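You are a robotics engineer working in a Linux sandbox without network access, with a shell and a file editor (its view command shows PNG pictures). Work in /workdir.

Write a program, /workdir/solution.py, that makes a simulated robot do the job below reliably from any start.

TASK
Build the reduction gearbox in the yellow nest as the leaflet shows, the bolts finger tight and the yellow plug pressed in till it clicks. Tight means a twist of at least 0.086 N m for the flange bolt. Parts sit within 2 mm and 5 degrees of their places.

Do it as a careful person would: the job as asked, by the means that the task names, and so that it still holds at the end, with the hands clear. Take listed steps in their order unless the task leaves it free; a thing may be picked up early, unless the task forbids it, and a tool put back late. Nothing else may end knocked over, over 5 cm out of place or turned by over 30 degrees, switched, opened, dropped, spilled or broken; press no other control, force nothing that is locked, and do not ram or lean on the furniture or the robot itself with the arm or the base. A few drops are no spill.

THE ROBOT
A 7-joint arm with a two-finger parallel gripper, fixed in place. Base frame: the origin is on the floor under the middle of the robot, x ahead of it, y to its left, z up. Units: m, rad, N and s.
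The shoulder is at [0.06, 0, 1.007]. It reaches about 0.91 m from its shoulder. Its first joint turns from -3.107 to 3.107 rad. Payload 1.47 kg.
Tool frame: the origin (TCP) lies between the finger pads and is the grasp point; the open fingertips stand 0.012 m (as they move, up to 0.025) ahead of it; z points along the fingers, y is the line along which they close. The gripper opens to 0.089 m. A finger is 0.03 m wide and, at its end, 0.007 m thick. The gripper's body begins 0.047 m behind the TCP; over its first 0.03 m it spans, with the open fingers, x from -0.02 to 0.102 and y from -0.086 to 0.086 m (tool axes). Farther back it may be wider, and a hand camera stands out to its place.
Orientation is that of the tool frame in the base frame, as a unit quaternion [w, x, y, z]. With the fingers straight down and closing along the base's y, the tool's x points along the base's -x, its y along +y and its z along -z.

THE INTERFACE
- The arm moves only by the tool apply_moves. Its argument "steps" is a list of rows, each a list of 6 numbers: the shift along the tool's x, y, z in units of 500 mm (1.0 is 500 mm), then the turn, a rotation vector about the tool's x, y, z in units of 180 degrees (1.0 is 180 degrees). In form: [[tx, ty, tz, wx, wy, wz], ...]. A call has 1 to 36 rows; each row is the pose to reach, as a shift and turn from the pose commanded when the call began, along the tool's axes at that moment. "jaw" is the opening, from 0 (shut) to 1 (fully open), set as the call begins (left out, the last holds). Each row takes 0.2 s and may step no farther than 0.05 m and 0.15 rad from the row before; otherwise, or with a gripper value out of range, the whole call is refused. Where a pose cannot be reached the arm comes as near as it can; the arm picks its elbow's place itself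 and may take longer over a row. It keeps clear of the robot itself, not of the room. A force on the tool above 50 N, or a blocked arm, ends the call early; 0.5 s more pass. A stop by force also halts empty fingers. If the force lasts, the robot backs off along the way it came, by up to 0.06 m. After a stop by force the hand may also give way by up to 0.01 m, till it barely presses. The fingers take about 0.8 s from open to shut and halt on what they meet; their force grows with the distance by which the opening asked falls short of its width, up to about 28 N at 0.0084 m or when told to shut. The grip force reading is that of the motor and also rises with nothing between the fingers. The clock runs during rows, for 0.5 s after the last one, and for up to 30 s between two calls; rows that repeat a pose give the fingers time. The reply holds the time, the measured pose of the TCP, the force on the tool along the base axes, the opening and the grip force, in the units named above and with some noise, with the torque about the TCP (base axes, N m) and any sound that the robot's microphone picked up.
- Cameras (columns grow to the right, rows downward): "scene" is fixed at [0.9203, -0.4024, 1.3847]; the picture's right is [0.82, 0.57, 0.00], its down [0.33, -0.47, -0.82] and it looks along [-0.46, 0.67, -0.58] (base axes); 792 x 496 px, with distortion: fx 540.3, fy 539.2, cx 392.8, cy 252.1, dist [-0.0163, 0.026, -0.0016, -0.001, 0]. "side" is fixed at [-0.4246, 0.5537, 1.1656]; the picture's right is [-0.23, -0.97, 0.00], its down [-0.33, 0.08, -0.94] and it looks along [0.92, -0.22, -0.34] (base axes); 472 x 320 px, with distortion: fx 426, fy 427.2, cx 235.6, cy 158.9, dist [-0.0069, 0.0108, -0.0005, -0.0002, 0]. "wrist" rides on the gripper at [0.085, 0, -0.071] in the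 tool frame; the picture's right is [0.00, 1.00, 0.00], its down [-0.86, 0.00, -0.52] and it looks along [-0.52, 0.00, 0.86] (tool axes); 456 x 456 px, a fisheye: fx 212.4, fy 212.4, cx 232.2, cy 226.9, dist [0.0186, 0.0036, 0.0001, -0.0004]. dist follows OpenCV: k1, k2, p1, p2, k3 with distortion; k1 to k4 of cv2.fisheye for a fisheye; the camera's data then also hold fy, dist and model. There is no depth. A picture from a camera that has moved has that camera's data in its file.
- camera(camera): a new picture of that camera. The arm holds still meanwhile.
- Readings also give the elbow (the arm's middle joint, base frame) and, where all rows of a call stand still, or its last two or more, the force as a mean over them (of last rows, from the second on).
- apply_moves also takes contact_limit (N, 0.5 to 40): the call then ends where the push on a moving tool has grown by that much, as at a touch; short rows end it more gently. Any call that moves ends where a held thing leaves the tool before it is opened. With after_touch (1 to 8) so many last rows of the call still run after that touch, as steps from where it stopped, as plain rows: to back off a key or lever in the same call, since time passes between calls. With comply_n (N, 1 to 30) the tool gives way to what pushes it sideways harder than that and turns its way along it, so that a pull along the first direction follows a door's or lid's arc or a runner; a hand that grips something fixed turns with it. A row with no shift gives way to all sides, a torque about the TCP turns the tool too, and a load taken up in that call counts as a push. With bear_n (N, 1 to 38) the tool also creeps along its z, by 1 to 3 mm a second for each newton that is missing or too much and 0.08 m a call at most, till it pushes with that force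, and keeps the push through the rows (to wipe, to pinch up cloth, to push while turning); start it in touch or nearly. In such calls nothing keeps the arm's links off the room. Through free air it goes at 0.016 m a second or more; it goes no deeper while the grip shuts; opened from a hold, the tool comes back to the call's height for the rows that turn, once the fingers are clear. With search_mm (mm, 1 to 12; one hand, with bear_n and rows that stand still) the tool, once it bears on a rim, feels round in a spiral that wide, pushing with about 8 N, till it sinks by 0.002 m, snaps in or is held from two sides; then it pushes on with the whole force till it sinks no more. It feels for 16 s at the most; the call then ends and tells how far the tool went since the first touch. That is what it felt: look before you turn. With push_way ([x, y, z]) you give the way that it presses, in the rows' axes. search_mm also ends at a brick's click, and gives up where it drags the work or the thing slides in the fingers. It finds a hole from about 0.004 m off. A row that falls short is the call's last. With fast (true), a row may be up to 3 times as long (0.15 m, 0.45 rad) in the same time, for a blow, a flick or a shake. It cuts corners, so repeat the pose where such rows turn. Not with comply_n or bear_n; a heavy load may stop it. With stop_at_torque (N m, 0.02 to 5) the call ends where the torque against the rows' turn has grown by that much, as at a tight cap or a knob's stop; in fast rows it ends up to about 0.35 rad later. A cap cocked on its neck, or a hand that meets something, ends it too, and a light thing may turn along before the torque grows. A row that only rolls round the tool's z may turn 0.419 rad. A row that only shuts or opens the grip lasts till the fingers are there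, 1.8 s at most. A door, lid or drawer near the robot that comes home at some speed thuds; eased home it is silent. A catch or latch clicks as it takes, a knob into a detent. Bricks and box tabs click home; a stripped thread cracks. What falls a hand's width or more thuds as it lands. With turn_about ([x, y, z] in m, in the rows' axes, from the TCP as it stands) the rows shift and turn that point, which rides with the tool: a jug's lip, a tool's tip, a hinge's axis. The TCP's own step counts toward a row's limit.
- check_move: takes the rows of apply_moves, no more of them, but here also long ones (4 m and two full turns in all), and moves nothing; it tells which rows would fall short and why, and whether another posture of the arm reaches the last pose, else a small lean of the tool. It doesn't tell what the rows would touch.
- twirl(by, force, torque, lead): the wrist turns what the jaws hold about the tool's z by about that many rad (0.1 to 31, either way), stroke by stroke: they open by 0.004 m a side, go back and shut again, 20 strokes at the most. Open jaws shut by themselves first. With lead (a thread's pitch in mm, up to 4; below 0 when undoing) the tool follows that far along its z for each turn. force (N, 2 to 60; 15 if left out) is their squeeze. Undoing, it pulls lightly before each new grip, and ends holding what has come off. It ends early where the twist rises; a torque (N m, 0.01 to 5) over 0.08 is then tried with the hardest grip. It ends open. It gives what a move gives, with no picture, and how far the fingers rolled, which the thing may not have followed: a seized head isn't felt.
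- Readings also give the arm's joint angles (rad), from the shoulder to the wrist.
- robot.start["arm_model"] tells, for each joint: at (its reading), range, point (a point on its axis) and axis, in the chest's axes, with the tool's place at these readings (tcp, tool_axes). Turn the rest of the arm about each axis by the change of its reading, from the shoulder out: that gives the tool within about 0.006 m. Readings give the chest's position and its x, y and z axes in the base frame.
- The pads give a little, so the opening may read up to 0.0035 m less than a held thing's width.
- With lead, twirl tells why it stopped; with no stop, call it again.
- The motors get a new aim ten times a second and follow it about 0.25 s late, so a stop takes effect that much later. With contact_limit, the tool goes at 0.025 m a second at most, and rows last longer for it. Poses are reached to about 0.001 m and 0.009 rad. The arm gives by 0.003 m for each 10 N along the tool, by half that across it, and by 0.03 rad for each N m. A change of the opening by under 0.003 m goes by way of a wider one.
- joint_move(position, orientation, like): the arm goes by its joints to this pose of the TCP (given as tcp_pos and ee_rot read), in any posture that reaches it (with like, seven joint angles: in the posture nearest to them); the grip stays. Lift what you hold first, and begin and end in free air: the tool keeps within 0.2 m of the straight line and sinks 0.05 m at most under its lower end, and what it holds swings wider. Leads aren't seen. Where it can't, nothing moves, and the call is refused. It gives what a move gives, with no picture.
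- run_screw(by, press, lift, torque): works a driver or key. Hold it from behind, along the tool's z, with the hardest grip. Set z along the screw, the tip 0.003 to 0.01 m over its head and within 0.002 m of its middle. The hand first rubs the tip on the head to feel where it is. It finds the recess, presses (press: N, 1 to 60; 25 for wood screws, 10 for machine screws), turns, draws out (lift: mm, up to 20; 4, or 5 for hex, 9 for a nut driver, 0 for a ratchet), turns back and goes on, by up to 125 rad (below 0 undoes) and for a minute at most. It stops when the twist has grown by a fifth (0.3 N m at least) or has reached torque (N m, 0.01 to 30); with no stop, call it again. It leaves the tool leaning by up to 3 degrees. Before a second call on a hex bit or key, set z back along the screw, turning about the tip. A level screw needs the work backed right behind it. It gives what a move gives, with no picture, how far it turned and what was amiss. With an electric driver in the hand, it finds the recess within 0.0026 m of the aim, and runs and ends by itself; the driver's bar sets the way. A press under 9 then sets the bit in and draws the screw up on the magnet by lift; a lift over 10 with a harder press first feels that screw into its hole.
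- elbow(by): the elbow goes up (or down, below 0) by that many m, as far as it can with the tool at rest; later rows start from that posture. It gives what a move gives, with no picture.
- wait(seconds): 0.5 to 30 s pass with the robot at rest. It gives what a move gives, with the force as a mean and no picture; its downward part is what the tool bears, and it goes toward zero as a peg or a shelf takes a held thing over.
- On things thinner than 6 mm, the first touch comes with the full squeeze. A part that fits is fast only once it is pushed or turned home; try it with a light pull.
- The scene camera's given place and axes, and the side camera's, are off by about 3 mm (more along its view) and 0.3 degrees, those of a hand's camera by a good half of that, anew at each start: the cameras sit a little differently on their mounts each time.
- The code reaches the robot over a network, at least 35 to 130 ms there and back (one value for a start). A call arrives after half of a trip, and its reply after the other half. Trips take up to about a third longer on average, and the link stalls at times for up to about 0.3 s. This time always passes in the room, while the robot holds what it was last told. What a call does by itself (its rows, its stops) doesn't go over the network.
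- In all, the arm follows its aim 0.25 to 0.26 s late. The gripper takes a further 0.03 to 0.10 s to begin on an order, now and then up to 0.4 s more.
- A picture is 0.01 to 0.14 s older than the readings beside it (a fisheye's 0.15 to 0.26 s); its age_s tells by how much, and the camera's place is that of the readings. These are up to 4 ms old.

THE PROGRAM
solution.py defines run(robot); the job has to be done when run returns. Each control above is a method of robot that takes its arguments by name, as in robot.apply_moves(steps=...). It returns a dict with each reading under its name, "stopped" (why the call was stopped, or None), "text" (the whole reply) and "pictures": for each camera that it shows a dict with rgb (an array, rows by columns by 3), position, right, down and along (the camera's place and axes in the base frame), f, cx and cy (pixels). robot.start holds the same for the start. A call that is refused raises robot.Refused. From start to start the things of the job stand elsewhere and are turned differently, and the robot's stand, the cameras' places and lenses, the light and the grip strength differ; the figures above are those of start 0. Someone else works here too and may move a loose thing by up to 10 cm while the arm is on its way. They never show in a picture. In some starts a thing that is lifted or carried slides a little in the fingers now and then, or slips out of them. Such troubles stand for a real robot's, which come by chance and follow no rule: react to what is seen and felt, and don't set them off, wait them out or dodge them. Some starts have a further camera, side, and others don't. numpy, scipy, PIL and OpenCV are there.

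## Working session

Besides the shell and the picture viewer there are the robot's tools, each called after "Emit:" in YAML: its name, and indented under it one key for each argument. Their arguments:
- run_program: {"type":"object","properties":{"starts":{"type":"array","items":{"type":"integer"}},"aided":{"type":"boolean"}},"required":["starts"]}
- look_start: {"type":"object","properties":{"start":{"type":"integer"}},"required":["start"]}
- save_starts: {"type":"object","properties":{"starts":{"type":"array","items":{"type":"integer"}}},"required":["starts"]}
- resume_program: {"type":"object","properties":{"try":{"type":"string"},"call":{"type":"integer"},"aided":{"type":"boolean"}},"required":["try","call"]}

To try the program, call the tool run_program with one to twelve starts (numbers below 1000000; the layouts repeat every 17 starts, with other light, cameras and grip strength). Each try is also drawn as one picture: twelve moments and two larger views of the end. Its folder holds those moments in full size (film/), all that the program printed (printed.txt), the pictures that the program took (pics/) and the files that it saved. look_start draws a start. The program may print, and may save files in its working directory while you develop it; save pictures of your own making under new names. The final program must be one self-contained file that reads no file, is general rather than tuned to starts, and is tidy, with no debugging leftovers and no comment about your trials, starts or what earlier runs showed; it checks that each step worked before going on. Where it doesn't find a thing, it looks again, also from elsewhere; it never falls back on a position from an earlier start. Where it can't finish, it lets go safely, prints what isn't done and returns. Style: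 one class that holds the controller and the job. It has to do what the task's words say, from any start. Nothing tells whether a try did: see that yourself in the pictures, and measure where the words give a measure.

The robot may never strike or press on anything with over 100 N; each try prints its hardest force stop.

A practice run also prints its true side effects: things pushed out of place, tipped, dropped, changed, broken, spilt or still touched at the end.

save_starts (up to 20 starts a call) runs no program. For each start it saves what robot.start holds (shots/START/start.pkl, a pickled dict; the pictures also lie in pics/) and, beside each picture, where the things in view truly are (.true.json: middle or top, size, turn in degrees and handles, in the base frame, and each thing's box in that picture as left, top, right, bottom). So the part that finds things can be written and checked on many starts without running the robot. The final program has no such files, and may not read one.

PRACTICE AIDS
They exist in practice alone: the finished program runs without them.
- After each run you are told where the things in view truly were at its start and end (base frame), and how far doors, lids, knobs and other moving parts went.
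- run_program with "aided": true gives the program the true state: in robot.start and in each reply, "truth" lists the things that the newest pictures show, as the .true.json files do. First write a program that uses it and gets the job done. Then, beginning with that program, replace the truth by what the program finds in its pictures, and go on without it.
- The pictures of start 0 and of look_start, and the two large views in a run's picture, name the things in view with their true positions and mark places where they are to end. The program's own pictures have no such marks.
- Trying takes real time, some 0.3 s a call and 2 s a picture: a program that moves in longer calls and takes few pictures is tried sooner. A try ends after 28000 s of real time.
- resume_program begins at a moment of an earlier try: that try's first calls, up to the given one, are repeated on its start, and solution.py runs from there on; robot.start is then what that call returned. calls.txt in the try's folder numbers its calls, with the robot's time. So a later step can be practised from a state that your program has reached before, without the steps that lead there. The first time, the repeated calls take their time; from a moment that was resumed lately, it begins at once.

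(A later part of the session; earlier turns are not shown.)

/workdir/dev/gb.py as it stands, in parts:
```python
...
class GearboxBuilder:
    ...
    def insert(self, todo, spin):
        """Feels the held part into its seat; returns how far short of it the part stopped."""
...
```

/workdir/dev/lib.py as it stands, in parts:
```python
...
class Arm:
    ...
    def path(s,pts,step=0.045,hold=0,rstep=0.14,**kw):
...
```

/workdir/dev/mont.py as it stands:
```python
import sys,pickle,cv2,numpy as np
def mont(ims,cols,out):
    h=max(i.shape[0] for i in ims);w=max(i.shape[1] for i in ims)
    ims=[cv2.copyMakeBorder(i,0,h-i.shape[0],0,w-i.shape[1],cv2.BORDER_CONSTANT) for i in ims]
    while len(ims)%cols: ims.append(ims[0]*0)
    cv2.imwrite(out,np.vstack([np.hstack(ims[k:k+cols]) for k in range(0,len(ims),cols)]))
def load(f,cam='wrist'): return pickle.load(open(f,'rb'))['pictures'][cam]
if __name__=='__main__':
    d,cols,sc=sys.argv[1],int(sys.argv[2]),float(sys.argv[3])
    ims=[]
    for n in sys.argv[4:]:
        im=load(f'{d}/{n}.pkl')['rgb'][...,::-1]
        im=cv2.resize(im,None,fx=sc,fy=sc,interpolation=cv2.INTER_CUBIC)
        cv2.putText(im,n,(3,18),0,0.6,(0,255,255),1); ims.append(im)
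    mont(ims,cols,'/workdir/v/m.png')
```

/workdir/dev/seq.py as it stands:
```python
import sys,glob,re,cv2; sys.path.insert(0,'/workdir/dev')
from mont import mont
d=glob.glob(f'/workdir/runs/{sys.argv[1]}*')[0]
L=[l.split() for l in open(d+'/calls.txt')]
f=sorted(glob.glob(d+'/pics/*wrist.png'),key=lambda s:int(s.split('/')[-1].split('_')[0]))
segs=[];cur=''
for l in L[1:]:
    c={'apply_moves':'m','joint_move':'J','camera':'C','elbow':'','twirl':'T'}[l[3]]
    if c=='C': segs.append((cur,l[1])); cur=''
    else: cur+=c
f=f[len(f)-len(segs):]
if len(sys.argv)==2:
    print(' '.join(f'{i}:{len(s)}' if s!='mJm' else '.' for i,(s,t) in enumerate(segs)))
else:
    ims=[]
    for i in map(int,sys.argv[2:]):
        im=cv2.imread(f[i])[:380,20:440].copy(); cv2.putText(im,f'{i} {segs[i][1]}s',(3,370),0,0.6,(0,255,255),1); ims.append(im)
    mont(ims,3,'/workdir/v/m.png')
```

```bash
cd /workdir && cat > dev/ends.py <<'E'
import sys,glob,cv2,numpy as np; sys.path.insert(0,'/workdir/dev')
from mont import mont
ims=[]
for d in sorted(glob.glob(f'/workdir/runs/{sys.argv[1]}*')):
    f=sorted(glob.glob(d+'/pics/*wrist.png'),key=lambda s:int(s.split('/')[-1].split('_')[0]))
    a=cv2.imread(f[-1])[70:330,100:360]; a=cv2.resize(a,(300,300),interpolation=cv2.INTER_CUBIC)
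    e=cv2.imread(sorted(glob.glob(d+'/film/*.png'))[-1]); hsv=cv2.cvtColor(e,cv2.COLOR_BGR2HSV)
    m=((hsv[...,0]>17)&(hsv[...,0]<28)&(hsv[...,1]>170)&(hsv[...,2]>120)).astype(np.float32); m[:e.shape[0]//3]=0
    _,_,_,(x,y)=cv2.minMaxLoc(cv2.GaussianBlur(m,(0,0),25)); h=int(e.shape[1]*0.09)
    b=cv2.resize(cv2.getRectSubPix(e,(2*h,2*h),(x,y-h*0.4)),(300,300),interpolation=cv2.INTER_CUBIC)
    im=np.hstack([a,b]); cv2.putText(im,d.split('_')[-1],(3,16),0,0.6,(0,255,255),2); ims.append(im)
mont(ims,2,'/workdir/v/m.png')
E
python3 dev/ends.py 025
```

```text
(no output)
```

View /workdir/v/m.png

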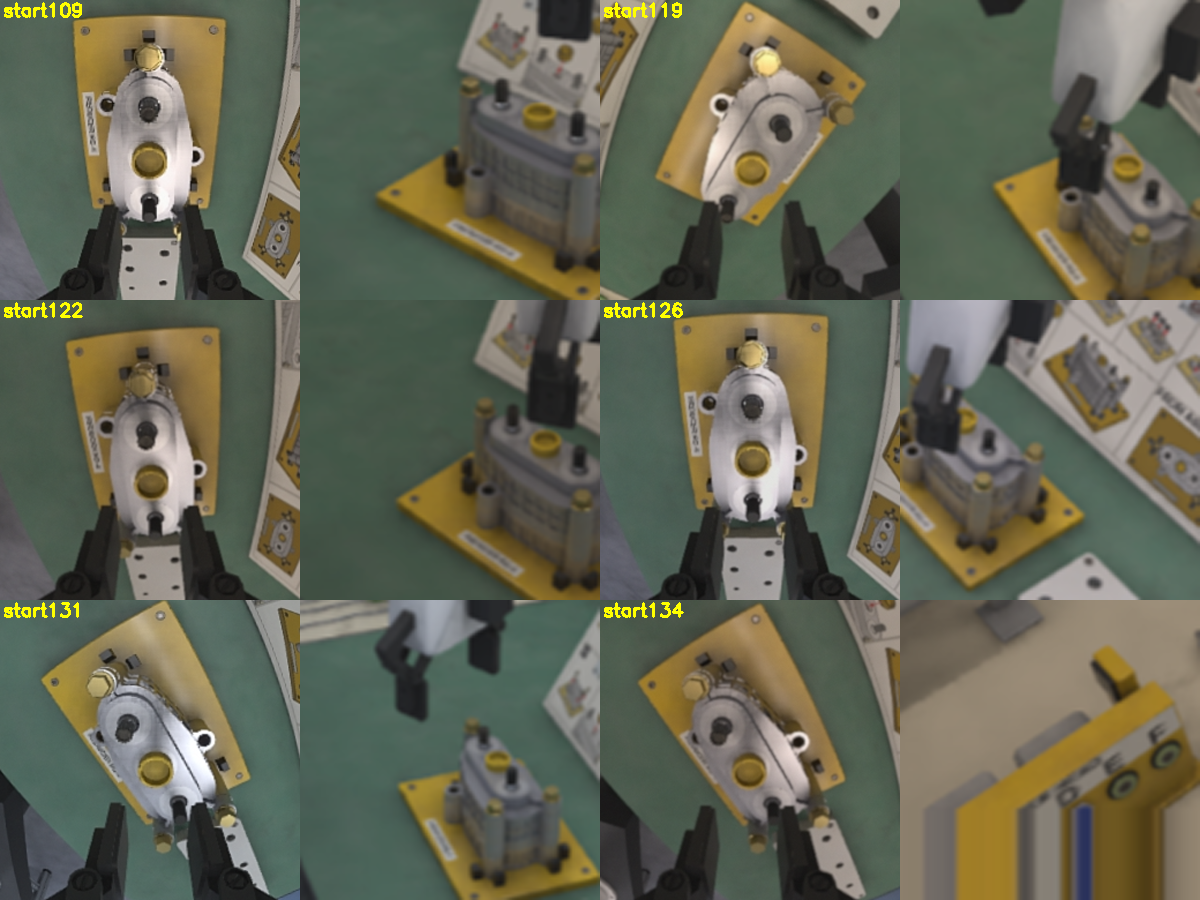

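Emit:
run_program:
  starts: [137,138,140,145,147,150]

```text
start 137: the program ran to its end; ended at 1265 s after 532 calls; force stops 0; side effects: none; picture: runs/026_start137/film.png
truly, at the start (base frame, m): lower reducer case middle [0.17, 0.419, 0.743], turned 94.0 degrees; reducer cover middle [0.238, 0.601, 0.757], turned -52.0 degrees; sealed ball bearing middle [0.413, 0.205, 0.736], turned -10.0 degrees; sealed ball bearing middle [0.408, 0.13, 0.736], turned 82.0 degrees; sealed ball bearing middle [0.555, 0.028, 0.736], turned -58.0 degrees; sealed ball bearing middle [0.265, 0.32, 0.736], turned -59.0 degrees; sealed ball bearing middle [0.344, 0.231, 0.736], turned -75.0 degrees; sealed ball bearing middle [0.505, 0.403, 0.736], turned 4.0 degrees; splined input shaft middle [0.377, 0.309, 0.786], turned 31.0 degrees; short layshaft middle [0.46, 0.107, 0.759], turned -84.0 degrees; plain drive shaft middle [0.611, 0.191, 0.784], turned -45.0 degrees; reducer gear middle [0.084, 0.57, 0.736], turned -10.0 degrees; reducer gear middle [0.204, 0.774, 0.736], turned -154.0 degrees; brass spacer tube middle [0.306, 0.514, 0.739], turned 133.0 degrees; black dowel middle [0.37, 0.398, 0.753], turned -166.0 degrees; black dowel middle [0.494, 0.061, 0.741], turned -144.0 degrees
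truly, at the end (base frame, m): lower reducer case middle [0.374, 0.403, 0.755], turned -45.0 degrees; reducer cover middle [0.375, 0.403, 0.795], turned -46.0 degrees; sealed ball bearing middle [0.4, 0.374, 0.807], turned 55.0 degrees; sealed ball bearing middle [0.347, 0.427, 0.762], turned -162.0 degrees; sealed ball bearing middle [0.4, 0.374, 0.762], turned 71.0 degrees; sealed ball bearing middle [0.374, 0.401, 0.807], turned 8.0 degrees; sealed ball bearing middle [0.374, 0.401, 0.762], turned 35.0 degrees; sealed ball bearing middle [0.348, 0.428, 0.808], turned 114.0 degrees; splined input shaft middle [0.348, 0.428, 0.8], turned 91.0 degrees; short layshaft middle [0.374, 0.401, 0.785], turned 26.0 degrees; plain drive shaft middle [0.4, 0.374, 0.8], turned -15.0 degrees; reducer gear middle [0.4, 0.374, 0.777], turned -49.0 degrees; reducer gear middle [0.373, 0.401, 0.793], turned -114.0 degrees; brass spacer tube middle [0.4, 0.374, 0.792], turned 49.0 degrees; black dowel middle [0.327, 0.397, 0.767], turned -27.0 degrees; black dowel middle [0.415, 0.416, 0.767], turned -110.0 degrees
Setback: the bearing could not be gripped.
The gearbox is built, with its bolts tight and its plug in.

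start 138: the program ran to its end; ended at 1135 s after 462 calls; force stops 0; side effects: none; picture: runs/026_start138/film.png
truly, at the start (base frame, m): lower reducer case middle [0.201, 0.505, 0.743], turned -52.0 degrees; reducer cover middle [0.281, 0.605, 0.757], turned -47.0 degrees; sealed ball bearing middle [0.355, 0.262, 0.736], turned -129.0 degrees; sealed ball bearing middle [0.338, 0.327, 0.736], turned -19.0 degrees; sealed ball bearing middle [0.768, 0.337, 0.736], turned 16.0 degrees; sealed ball bearing middle [0.644, 0.014, 0.736], turned 53.0 degrees; sealed ball bearing middle [0.723, 0.277, 0.736], turned -29.0 degrees; sealed ball bearing middle [0.546, 0.123, 0.736], turned -67.0 degrees; splined input shaft middle [0.577, 0.178, 0.774], turned -160.0 degrees; short layshaft middle [0.607, 0.05, 0.759], turned 115.0 degrees; plain drive shaft middle [0.682, 0.191, 0.784], turned -45.0 degrees; reducer gear middle [0.344, 0.718, 0.736], turned 105.0 degrees; reducer gear middle [0.167, 0.688, 0.736], turned 169.0 degrees; brass spacer tube middle [0.41, 0.291, 0.739], turned 79.0 degrees; black dowel middle [0.636, 0.129, 0.741], turned -118.0 degrees; black dowel middle [0.411, 0.351, 0.753], turned -83.0 degrees
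truly, at the end (base frame, m): lower reducer case middle [0.445, 0.403, 0.755], turned -45.0 degrees; reducer cover middle [0.446, 0.404, 0.795], turned -45.0 degrees; sealed ball bearing middle [0.445, 0.402, 0.762], turned -36.0 degrees; sealed ball bearing middle [0.418, 0.428, 0.762], turned 67.0 degrees; sealed ball bearing middle [0.419, 0.428, 0.808], turned 51.0 degrees; sealed ball bearing middle [0.472, 0.375, 0.807], turned 49.0 degrees; sealed ball bearing middle [0.445, 0.402, 0.807], turned 61.0 degrees; sealed ball bearing middle [0.471, 0.375, 0.762], turned -129.0 degrees; splined input shaft middle [0.418, 0.428, 0.8], turned -76.0 degrees; short layshaft middle [0.445, 0.402, 0.785], turned 75.0 degrees; plain drive shaft middle [0.471, 0.375, 0.8], turned -20.0 degrees; reducer gear middle [0.445, 0.402, 0.793], turned 165.0 degrees; reducer gear middle [0.472, 0.375, 0.777], turned 109.0 degrees; brass spacer tube middle [0.471, 0.376, 0.792], turned 84.0 degrees; black dowel middle [0.398, 0.397, 0.767], turned -115.0 degrees; black dowel middle [0.486, 0.417, 0.767], turned -81.0 degrees
The gearbox is built, with its bolts tight and its plug in.

start 140: the program ran to its end; ended at 1196 s after 465 calls; force stops 0; side effects: none; picture: runs/026_start140/film.png
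truly, at the start (base frame, m): lower reducer case middle [0.133, 0.421, 0.743], turned -85.0 degrees; reducer cover middle [0.223, 0.733, 0.757], turned 45.0 degrees; sealed ball bearing middle [0.328, 0.521, 0.736], turned 75.0 degrees; sealed ball bearing middle [0.311, 0.27, 0.736], turned 67.0 degrees; sealed ball bearing middle [0.207, 0.273, 0.736], turned -25.0 degrees; sealed ball bearing middle [0.613, 0.125, 0.736], turned -149.0 degrees; sealed ball bearing middle [0.649, 0.178, 0.736], turned 104.0 degrees; sealed ball bearing middle [0.679, 0.366, 0.736], turned 110.0 degrees; splined input shaft middle [0.386, 0.415, 0.786], turned -168.0 degrees; short layshaft middle [0.379, 0.081, 0.759], turned 63.0 degrees; plain drive shaft middle [0.54, 0.191, 0.784], turned -45.0 degrees; reducer gear middle [0.126, 0.773, 0.736], turned -117.0 degrees; reducer gear middle [0.011, 0.593, 0.736], turned 37.0 degrees; brass spacer tube middle [0.235, 0.214, 0.739], turned 4.0 degrees; black dowel middle [0.373, 0.17, 0.741], turned 45.0 degrees; black dowel middle [0.484, 0.388, 0.741], turned 143.0 degrees
truly, at the end (base frame, m): lower reducer case middle [0.304, 0.403, 0.755], turned -45.0 degrees; reducer cover middle [0.304, 0.404, 0.795], turned -45.0 degrees; sealed ball bearing middle [0.33, 0.376, 0.807], turned -46.0 degrees; sealed ball bearing middle [0.303, 0.402, 0.807], turned 153.0 degrees; sealed ball bearing middle [0.276, 0.428, 0.762], turned 51.0 degrees; sealed ball bearing middle [0.303, 0.402, 0.762], turned -136.0 degrees; splined input shaft middle [0.276, 0.428, 0.8], turned -114.0 degrees; short layshaft middle [0.303, 0.402, 0.785], turned 172.0 degrees; plain drive shaft middle [0.33, 0.376, 0.8], turned -10.0 degrees; reducer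 gear middle [0.303, 0.402, 0.793], turned -91.0 degrees; reducer gear middle [0.33, 0.376, 0.777], turned -3.0 degrees; brass spacer tube middle [0.329, 0.376, 0.792], turned 9.0 degrees; black dowel middle [0.344, 0.418, 0.767], turned 57.0 degrees; black dowel middle [0.256, 0.397, 0.767], turned -169.0 degrees; flange bolt middle [0.33, 0.332, 0.797], turned 108.0 degrees; flange bolt middle [0.253, 0.451, 0.797], turned 78.0 degrees
The gearbox is built, with its bolts tight and its plug in.

start 145: the program ran to its end; ended at 1599 s after 887 calls; force stops 0; side effects: none; picture: runs/026_start145/film.png
truly, at the start (base frame, m): lower reducer case middle [0.472, 0.465, 0.743], turned -177.0 degrees; reducer cover middle [0.511, 0.314, 0.757], turned -91.0 degrees; sealed ball bearing middle [0.592, -0.179, 0.736], turned 116.0 degrees; sealed ball bearing middle [0.544, 0.193, 0.736], turned -158.0 degrees; sealed ball bearing middle [0.635, -0.282, 0.736], turned 57.0 degrees; sealed ball bearing middle [0.326, -0.293, 0.736], turned -111.0 degrees; sealed ball bearing middle [0.406, -0.321, 0.736], turned 41.0 degrees; sealed ball bearing middle [0.351, -0.14, 0.736], turned 5.0 degrees; splined input shaft middle [0.526, 0.107, 0.786], turned -171.0 degrees; short layshaft middle [0.372, -0.239, 0.759], turned -37.0 degrees; plain drive shaft middle [0.517, -0.247, 0.784], turned -90.0 degrees; reducer gear middle [0.386, 0.236, 0.736], turned 85.0 degrees; reducer gear middle [0.605, 0.379, 0.736], turned 6.0 degrees; brass spacer tube middle [0.399, 0.032, 0.739], turned 139.0 degrees; black dowel middle [0.325, -0.25, 0.741], turned 8.0 degrees; black dowel middle [0.404, -0.029, 0.741], turned -121.0 degrees
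truly, at the end (base frame, m): lower reducer case middle [0.5, 0.071, 0.755], turned -91.0 degrees; reducer cover middle [0.5, 0.071, 0.795], turned -91.0 degrees; sealed ball bearing middle [0.497, 0.07, 0.762], turned -137.0 degrees; sealed ball bearing middle [0.497, 0.07, 0.807], turned -159.0 degrees; sealed ball bearing middle [0.497, 0.032, 0.807], turned -10.0 degrees; sealed ball bearing middle [0.497, 0.032, 0.762], turned 172.0 degrees; sealed ball bearing middle [0.498, 0.108, 0.762], turned 117.0 degrees; splined input shaft middle [0.498, 0.107, 0.8], turned -136.0 degrees; short layshaft middle [0.497, 0.07, 0.785], turned 77.0 degrees; plain drive shaft middle [0.497, 0.032, 0.8], turned -57.0 degrees; reducer gear middle [0.497, 0.033, 0.777], turned 53.0 degrees; reducer gear middle [0.497, 0.07, 0.793], turned 20.0 degrees; brass spacer tube middle [0.497, 0.032, 0.792], turned 122.0 degrees; black dowel middle [0.462, 0.101, 0.767], turned -91.0 degrees; black dowel middle [0.537, 0.052, 0.767], turned -85.0 degrees; flange bolt middle [0.498, 0.14, 0.803], turned -102.0 degrees
Setback: the gear could not be gripped.
Setback: the bolt slipped out of the fingers.
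Setback: a bolt is not to be seen, or there is no way to take it.
Setback: a bolt is not to be seen, or there is no way to take it.
Setback: a bolt is not to be seen, or there is no way to take it.
Setback: a bolt is not to be seen, or there is no way to take it.
Setback: a bolt is not to be seen, or there is no way to take it.
Setback: a bolt is not to be seen, or there is no way to take it.
Setback: a bolt is not to be seen, or there is no way to take it.
Setback: a bolt is not to be seen, or there is no way to take it.
Giving up, because a bolt is not to be seen, or there is no way to take it. Not done: fit a bolt, tighten a bolt, tighten a bolt, tighten a bolt, fit the plug.

start 147: the program ran to its end; ended at 1449 s after 638 calls; force stops 0; side effects: none; picture: runs/026_start147/film.png
truly, at the start (base frame, m): lower reducer case middle [0.382, 0.419, 0.743], turned -87.0 degrees; reducer cover middle [0.53, 0.367, 0.757], turned 176.0 degrees; sealed ball bearing middle [0.315, -0.092, 0.736], turned 155.0 degrees; sealed ball bearing middle [0.584, 0.192, 0.736], turned -92.0 degrees; sealed ball bearing middle [0.671, -0.099, 0.736], turned -103.0 degrees; sealed ball bearing middle [0.409, 0.261, 0.736], turned -28.0 degrees; sealed ball bearing middle [0.365, 0.094, 0.736], turned -41.0 degrees; sealed ball bearing middle [0.601, -0.119, 0.736], turned 12.0 degrees; splined input shaft middle [0.702, -0.171, 0.774], turned 142.0 degrees; short layshaft middle [0.373, -0.109, 0.759], turned -166.0 degrees; plain drive shaft middle [0.517, -0.147, 0.784], turned -90.0 degrees; reducer gear middle [0.627, 0.511, 0.736], turned 108.0 degrees; reducer gear middle [0.529, 0.508, 0.736], turned 27.0 degrees; brass spacer tube middle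 [0.328, 0.304, 0.739], turned -120.0 degrees; black dowel middle [0.549, -0.103, 0.741], turned -161.0 degrees; black dowel middle [0.367, -0.189, 0.741], turned -131.0 degrees
truly, at the end (base frame, m): lower reducer case middle [0.5, 0.171, 0.755], turned -90.0 degrees; reducer cover middle [0.501, 0.171, 0.795], turned -90.0 degrees; sealed ball bearing middle [0.499, 0.133, 0.762], turned -60.0 degrees; sealed ball bearing middle [0.499, 0.171, 0.807], turned -19.0 degrees; sealed ball bearing middle [0.499, 0.133, 0.807], turned 25.0 degrees; sealed ball bearing middle [0.499, 0.208, 0.808], turned 60.0 degrees; sealed ball bearing middle [0.498, 0.208, 0.762], turned 36.0 degrees; sealed ball bearing middle [0.499, 0.17, 0.762], turned 143.0 degrees; splined input shaft middle [0.499, 0.208, 0.8], turned -143.0 degrees; short layshaft middle [0.499, 0.171, 0.785], turned -62.0 degrees; plain drive shaft middle [0.499, 0.133, 0.8], turned -55.0 degrees; reducer gear middle [0.499, 0.171, 0.793], turned 133.0 degrees; reducer gear middle [0.499, 0.133, 0.777], turned -3.0 degrees; brass spacer tube middle [0.499, 0.133, 0.792], turned -155.0 degrees; black dowel middle [0.539, 0.153, 0.767], turned -162.0 degrees; black dowel middle [0.463, 0.2, 0.767], turned 68.0 degrees
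Setback: the case does not sit right.
Setback: an upper bearing is not to be seen, or there is no way to take it.
Setback: the cover slipped out of the fingers.
The gearbox is built, with its bolts tight and its plug in.

start 150: the program ran to its end; ended at 1388 s after 583 calls; force stops 0; side effects: none; picture: runs/026_start150/film.png
truly, at the start (base frame, m): lower reducer case middle [0.082, 0.472, 0.743], turned -63.0 degrees; reducer cover middle [0.198, 0.6, 0.757], turned -40.0 degrees; sealed ball bearing middle [0.27, 0.487, 0.736], turned 71.0 degrees; sealed ball bearing middle [0.448, 0.378, 0.736], turned 23.0 degrees; sealed ball bearing middle [0.68, 0.217, 0.736], turned 110.0 degrees; sealed ball bearing middle [0.211, 0.258, 0.736], turned -151.0 degrees; sealed ball bearing middle [0.528, 0.326, 0.736], turned -30.0 degrees; sealed ball bearing middle [0.534, 0.041, 0.736], turned -21.0 degrees; splined input shaft middle [0.467, 0.104, 0.774], turned -83.0 degrees; short layshaft middle [0.436, 0.054, 0.759], turned 170.0 degrees; plain drive shaft middle [0.576, 0.156, 0.784], turned -45.0 degrees; reducer gear middle [-0.044, 0.563, 0.736], turned 83.0 degrees; reducer gear middle [0.158, 0.744, 0.736], turned -142.0 degrees; brass spacer tube middle [0.271, 0.245, 0.739], turned -1.0 degrees; black dowel middle [0.443, 0.161, 0.741], turned -103.0 degrees; black dowel middle [0.298, 0.35, 0.753], turned 140.0 degrees
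truly, at the end (base frame, m): lower reducer case middle [0.339, 0.368, 0.755], turned -45.0 degrees; reducer cover middle [0.339, 0.369, 0.795], turned -45.0 degrees; sealed ball bearing middle [0.365, 0.34, 0.807], turned 22.0 degrees; sealed ball bearing middle [0.312, 0.393, 0.808], turned 71.0 degrees; sealed ball bearing middle [0.365, 0.34, 0.762], turned -128.0 degrees; sealed ball bearing middle [0.312, 0.393, 0.762], turned -77.0 degrees; sealed ball bearing middle [0.339, 0.367, 0.807], turned -52.0 degrees; sealed ball bearing middle [0.338, 0.366, 0.762], turned 114.0 degrees; splined input shaft middle [0.312, 0.393, 0.8], turned 6.0 degrees; short layshaft middle [0.338, 0.367, 0.785], turned -70.0 degrees; plain drive shaft middle [0.365, 0.34, 0.8], turned -11.0 degrees; reducer gear middle [0.365, 0.34, 0.777], turned 33.0 degrees; reducer gear middle [0.338, 0.367, 0.793], turned -112.0 degrees; brass spacer tube middle [0.365, 0.34, 0.792], turned -2.0 degrees; black dowel middle [0.379, 0.382, 0.767], turned 57.0 degrees; black dowel middle [0.292, 0.362, 0.767], turned -60.0 degrees
Setback: the bearing slipped out of the fingers.
Setback: the bearing could not be gripped.
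The gearbox is built, with its bolts tight and its plug in.
```

```bash
cd /workdir && cp solution.py dev/gb_v026.py; python3 dev/seq.py 026_start145; python3 dev/seq.py 026_start147
```

```text
. . . . . . . . . . . . . 13:10 . 15:11 . 17:11 18:8 19:11 . 21:11 . 23:11 . 25:8 . . . . . . . . . . . . 38:11 . 40:11 . 42:11 . 44:11 . 46:11 . 48:11 . 50:11 . 52:11 . 54:11 . 56:12 . 58:12 . 60:12 . 62:11 . 64:8 . . . . . . . . . . . 76:5 . . . . . . . . . . . 88:5 . . . . . . . . . . . 100:5 . . . . . . . . . . . 112:5 . . . . . . . . . . . 124:5 . . . . . . . . . . . 136:5 . . . . . . . . . . . 148:5 . . . . . . . . . . .
. . . . . . . . . . . . 12:4 13:7 14:8 . . . . . . . . . . . 26:4 27:11 . 29:11 30:8 31:11 . 33:11 . 35:11 . 37:11 . 39:11 . 41:11 . 43:11 . 45:11 . 47:11 . 49:11 50:4 . . . . . . . . 59:4 60:5 . . 63:11 . 65:11 . 67:12 68:4 69:8 . . . . . . . . . . . . 82:11 . 84:11 . 86:11 . 88:11 89:11 90:15 91:15 92:7 93:11
```

View /workdir/runs/026_start145/film.png

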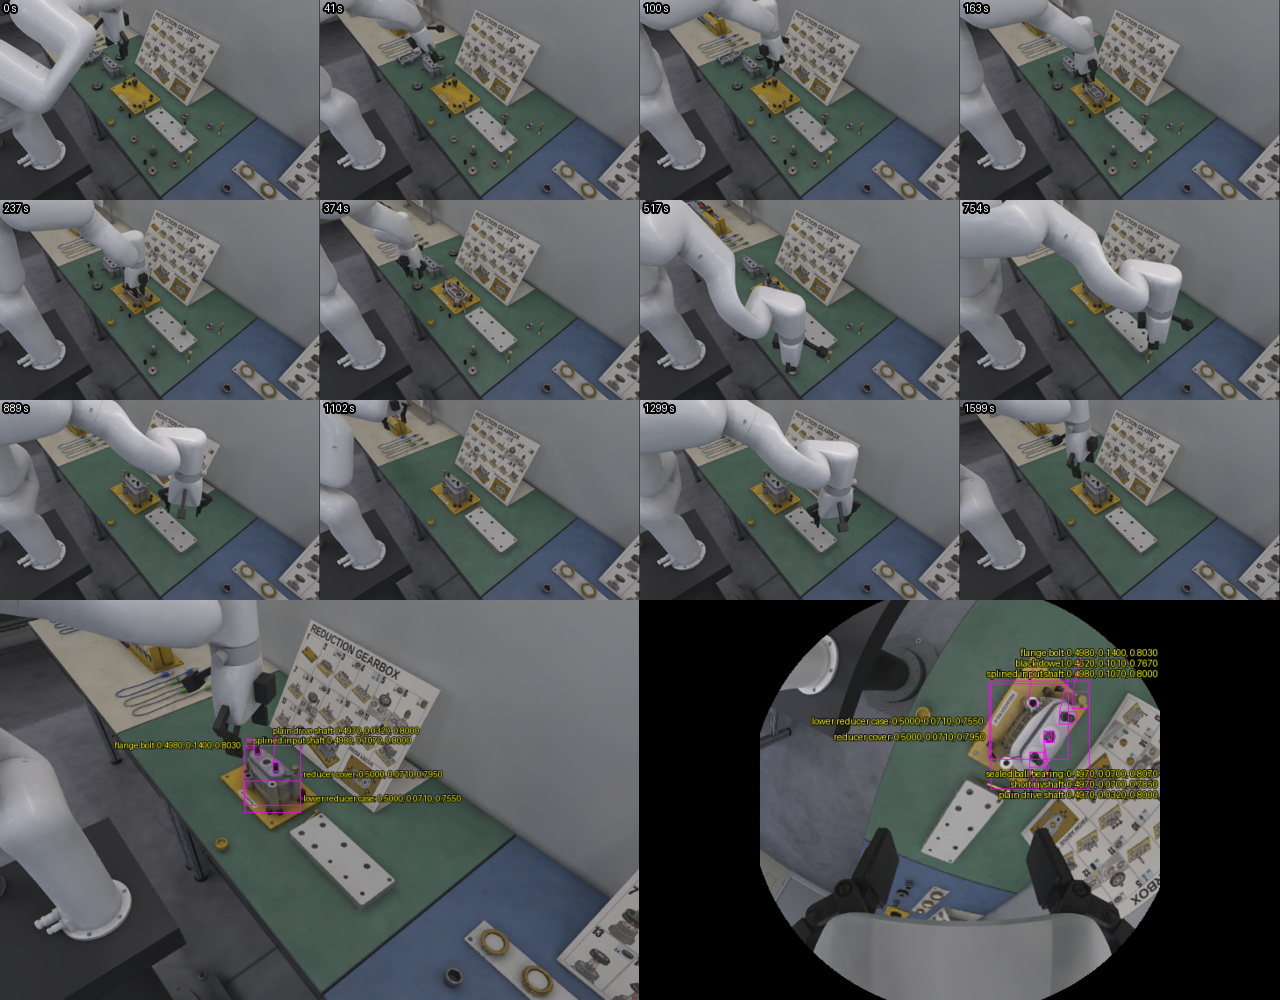

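```bash
cd /workdir && python3 dev/seq.py 026_start145 63 66 67 68 69 70 71 72 73
```

```text
(no output)
```

View /workdir/v/m.png

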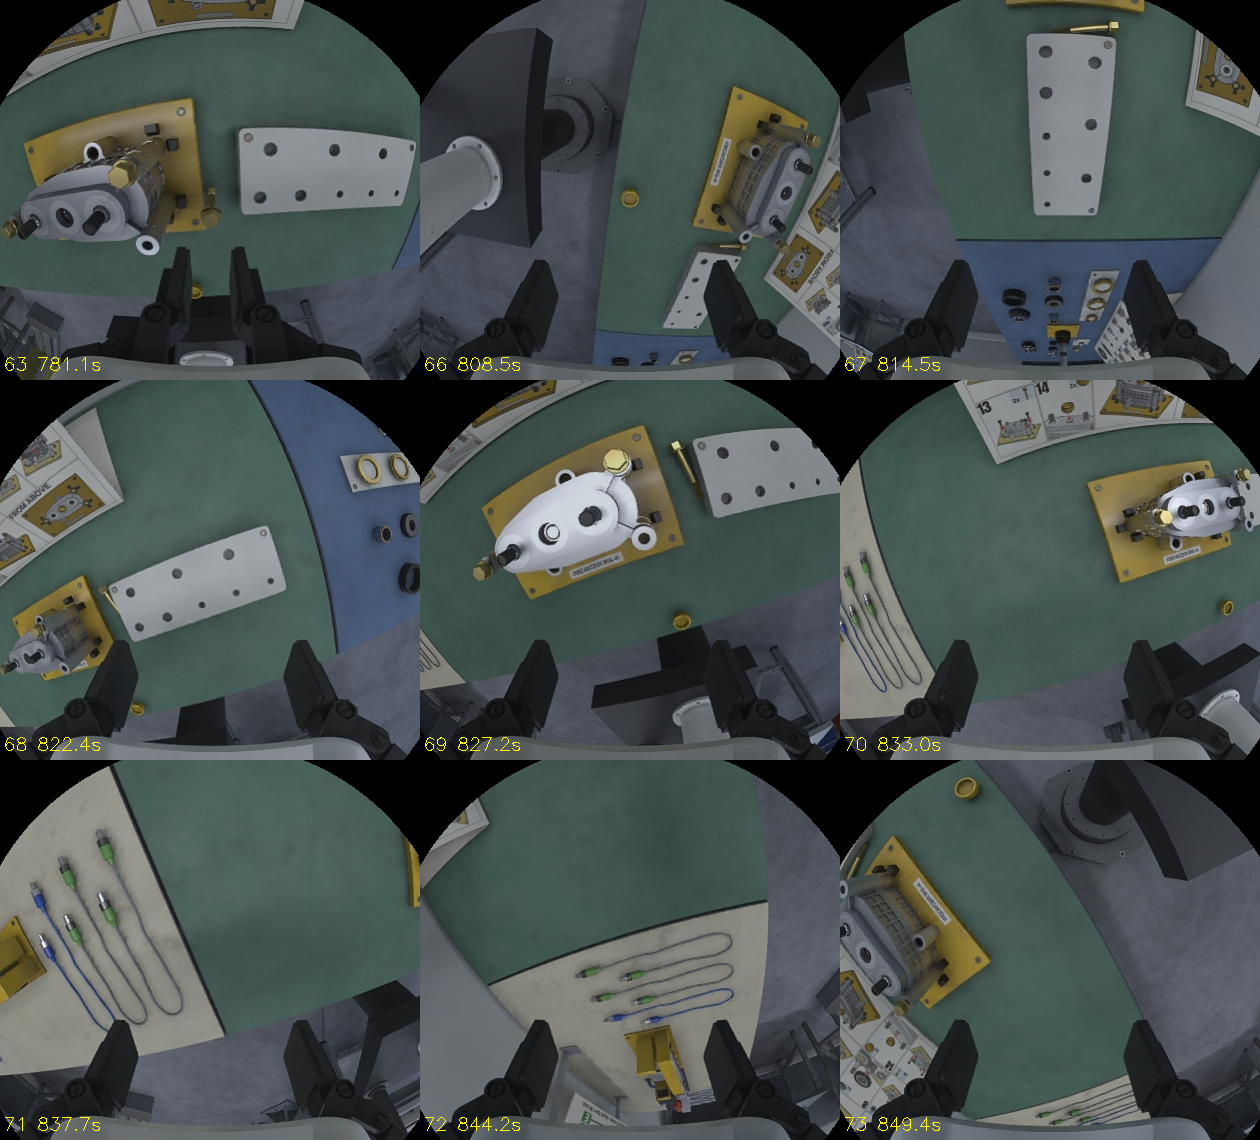

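```bash
cd /workdir && cat runs/026_start145/pics/$(ls runs/026_start145/pics | grep wrist.json | sed -n 5p) | cut -c1-700; echo; cat dev/t34.py | head -30
```

```text
{"position": [0.499, -0.1759, 0.97], "right": [0.9406, 0.3397, 0.0024], "down": [0.2543, -0.7087, 0.6581], "along": [0.2252, -0.6183, -0.753], "f": 212.4, "cx": 232.2, "cy": 226.9, "fy": 212.4, "dist": [0.0186, 0.0036, 0.0001, -0.0004], "model": "fisheye", "age_s": 0.182}

from ds import *
def site_of(i):
    F,m,V=survey(i); st=pickle.load(open(f'/workdir/shots/{i}/start.pkl','rb'))
    bare=bare_relief(find_leaflet(V)); return SimpleNamespace(arm=arm_in(F,st),relief=bare,bare=bare,failed=[])
def show(site,mv):
    a,b=mv.start@mv.hold.tool,mv.target@mv.hold.tool
    tip=mv.hold.tool@pose((0,0,fingertip(mv.hold.width)))
    return '%s(%.0f,%.0f) lean%.0f/%.0f tip(%.0f,%.0f) w%.1f'%(mv.thing.kind[:6],*mv.thing.centre[:2],np.degrees(np.arccos(-a[2,2].clip(-1,1))),np.degrees(np.arccos(-b[2,2].clip(-1,1))),tip[0,3],tip[2,3],mv.worth)
def play(site,loose,verbose):
    built=[]; case=pose((0,0,12)); out=[]; n=0
    for todo in STEPS:
        for k in range(8):
            mv,final=next_move(site,loose,todo,case@todo.seat); n+=1
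            if mv is None: return out+['FAIL '+todo.name+str([(t.centre.round(),round(t.tilt,1)) for t in loose if t.kind==todo.kind])],n
            if verbose or not final or abs(mv.hold.tool[2,2])<.999 or mv.worth<8: out.append(('' if final else 'PARK ')+show(site,mv)+('' if final else '->(%.0f,%.0f)'%tuple(mv.target[:2,3])))
            loose=apart_from(loose,mv.thing)
            if final: built.append(part(todo.kind,mv.target)); site.relief=with_things(site.bare,built,FIXED_HEADROOM); break
            loose.append(part(mv.thing.kind,mv.target))
        else: return out+['LOOP '+todo.name],n
    return out,n
if __name__=='__main__':
  for i in map(int,sys.argv[2:]):
    site=site_of(i); t=time.time(); loose=[part(k,p) for k,p in pickle.load(open(f'data/found{i}.pkl','rb'))]
    out,n=play(site,loose,sys.argv[1]=='v'); print(i,'%d moves %.0fs'%(n,time.time()-t),' | '.join(out),flush=True)
```

```bash
cd /workdir && md5sum solution.py dev/gb_v026.py && wc -l solution.py src/*.py && ls
```

```text
caa37395593faf74790b861f731a22a8  solution.py
caa37395593faf74790b861f731a22a8  dev/gb_v026.py
  1698 solution.py
   305 src/a_base.py
   121 src/b_parts.py
   375 src/c_vision.py
   190 src/d_arm.py
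   262 src/e_planning.py
   445 src/f_job.py
    98 src/z_shim.py
  3494 total
build.sh
data
dev
pics
runs
shots
solution.py
src
start0
tab.py
v
```

```bash
cd /workdir && python3 dev/ends.py 026 && ls -la v/m.png
```

```text
-rw-r--r-- 1 agent agent 1323116 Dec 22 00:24 v/m.png
```

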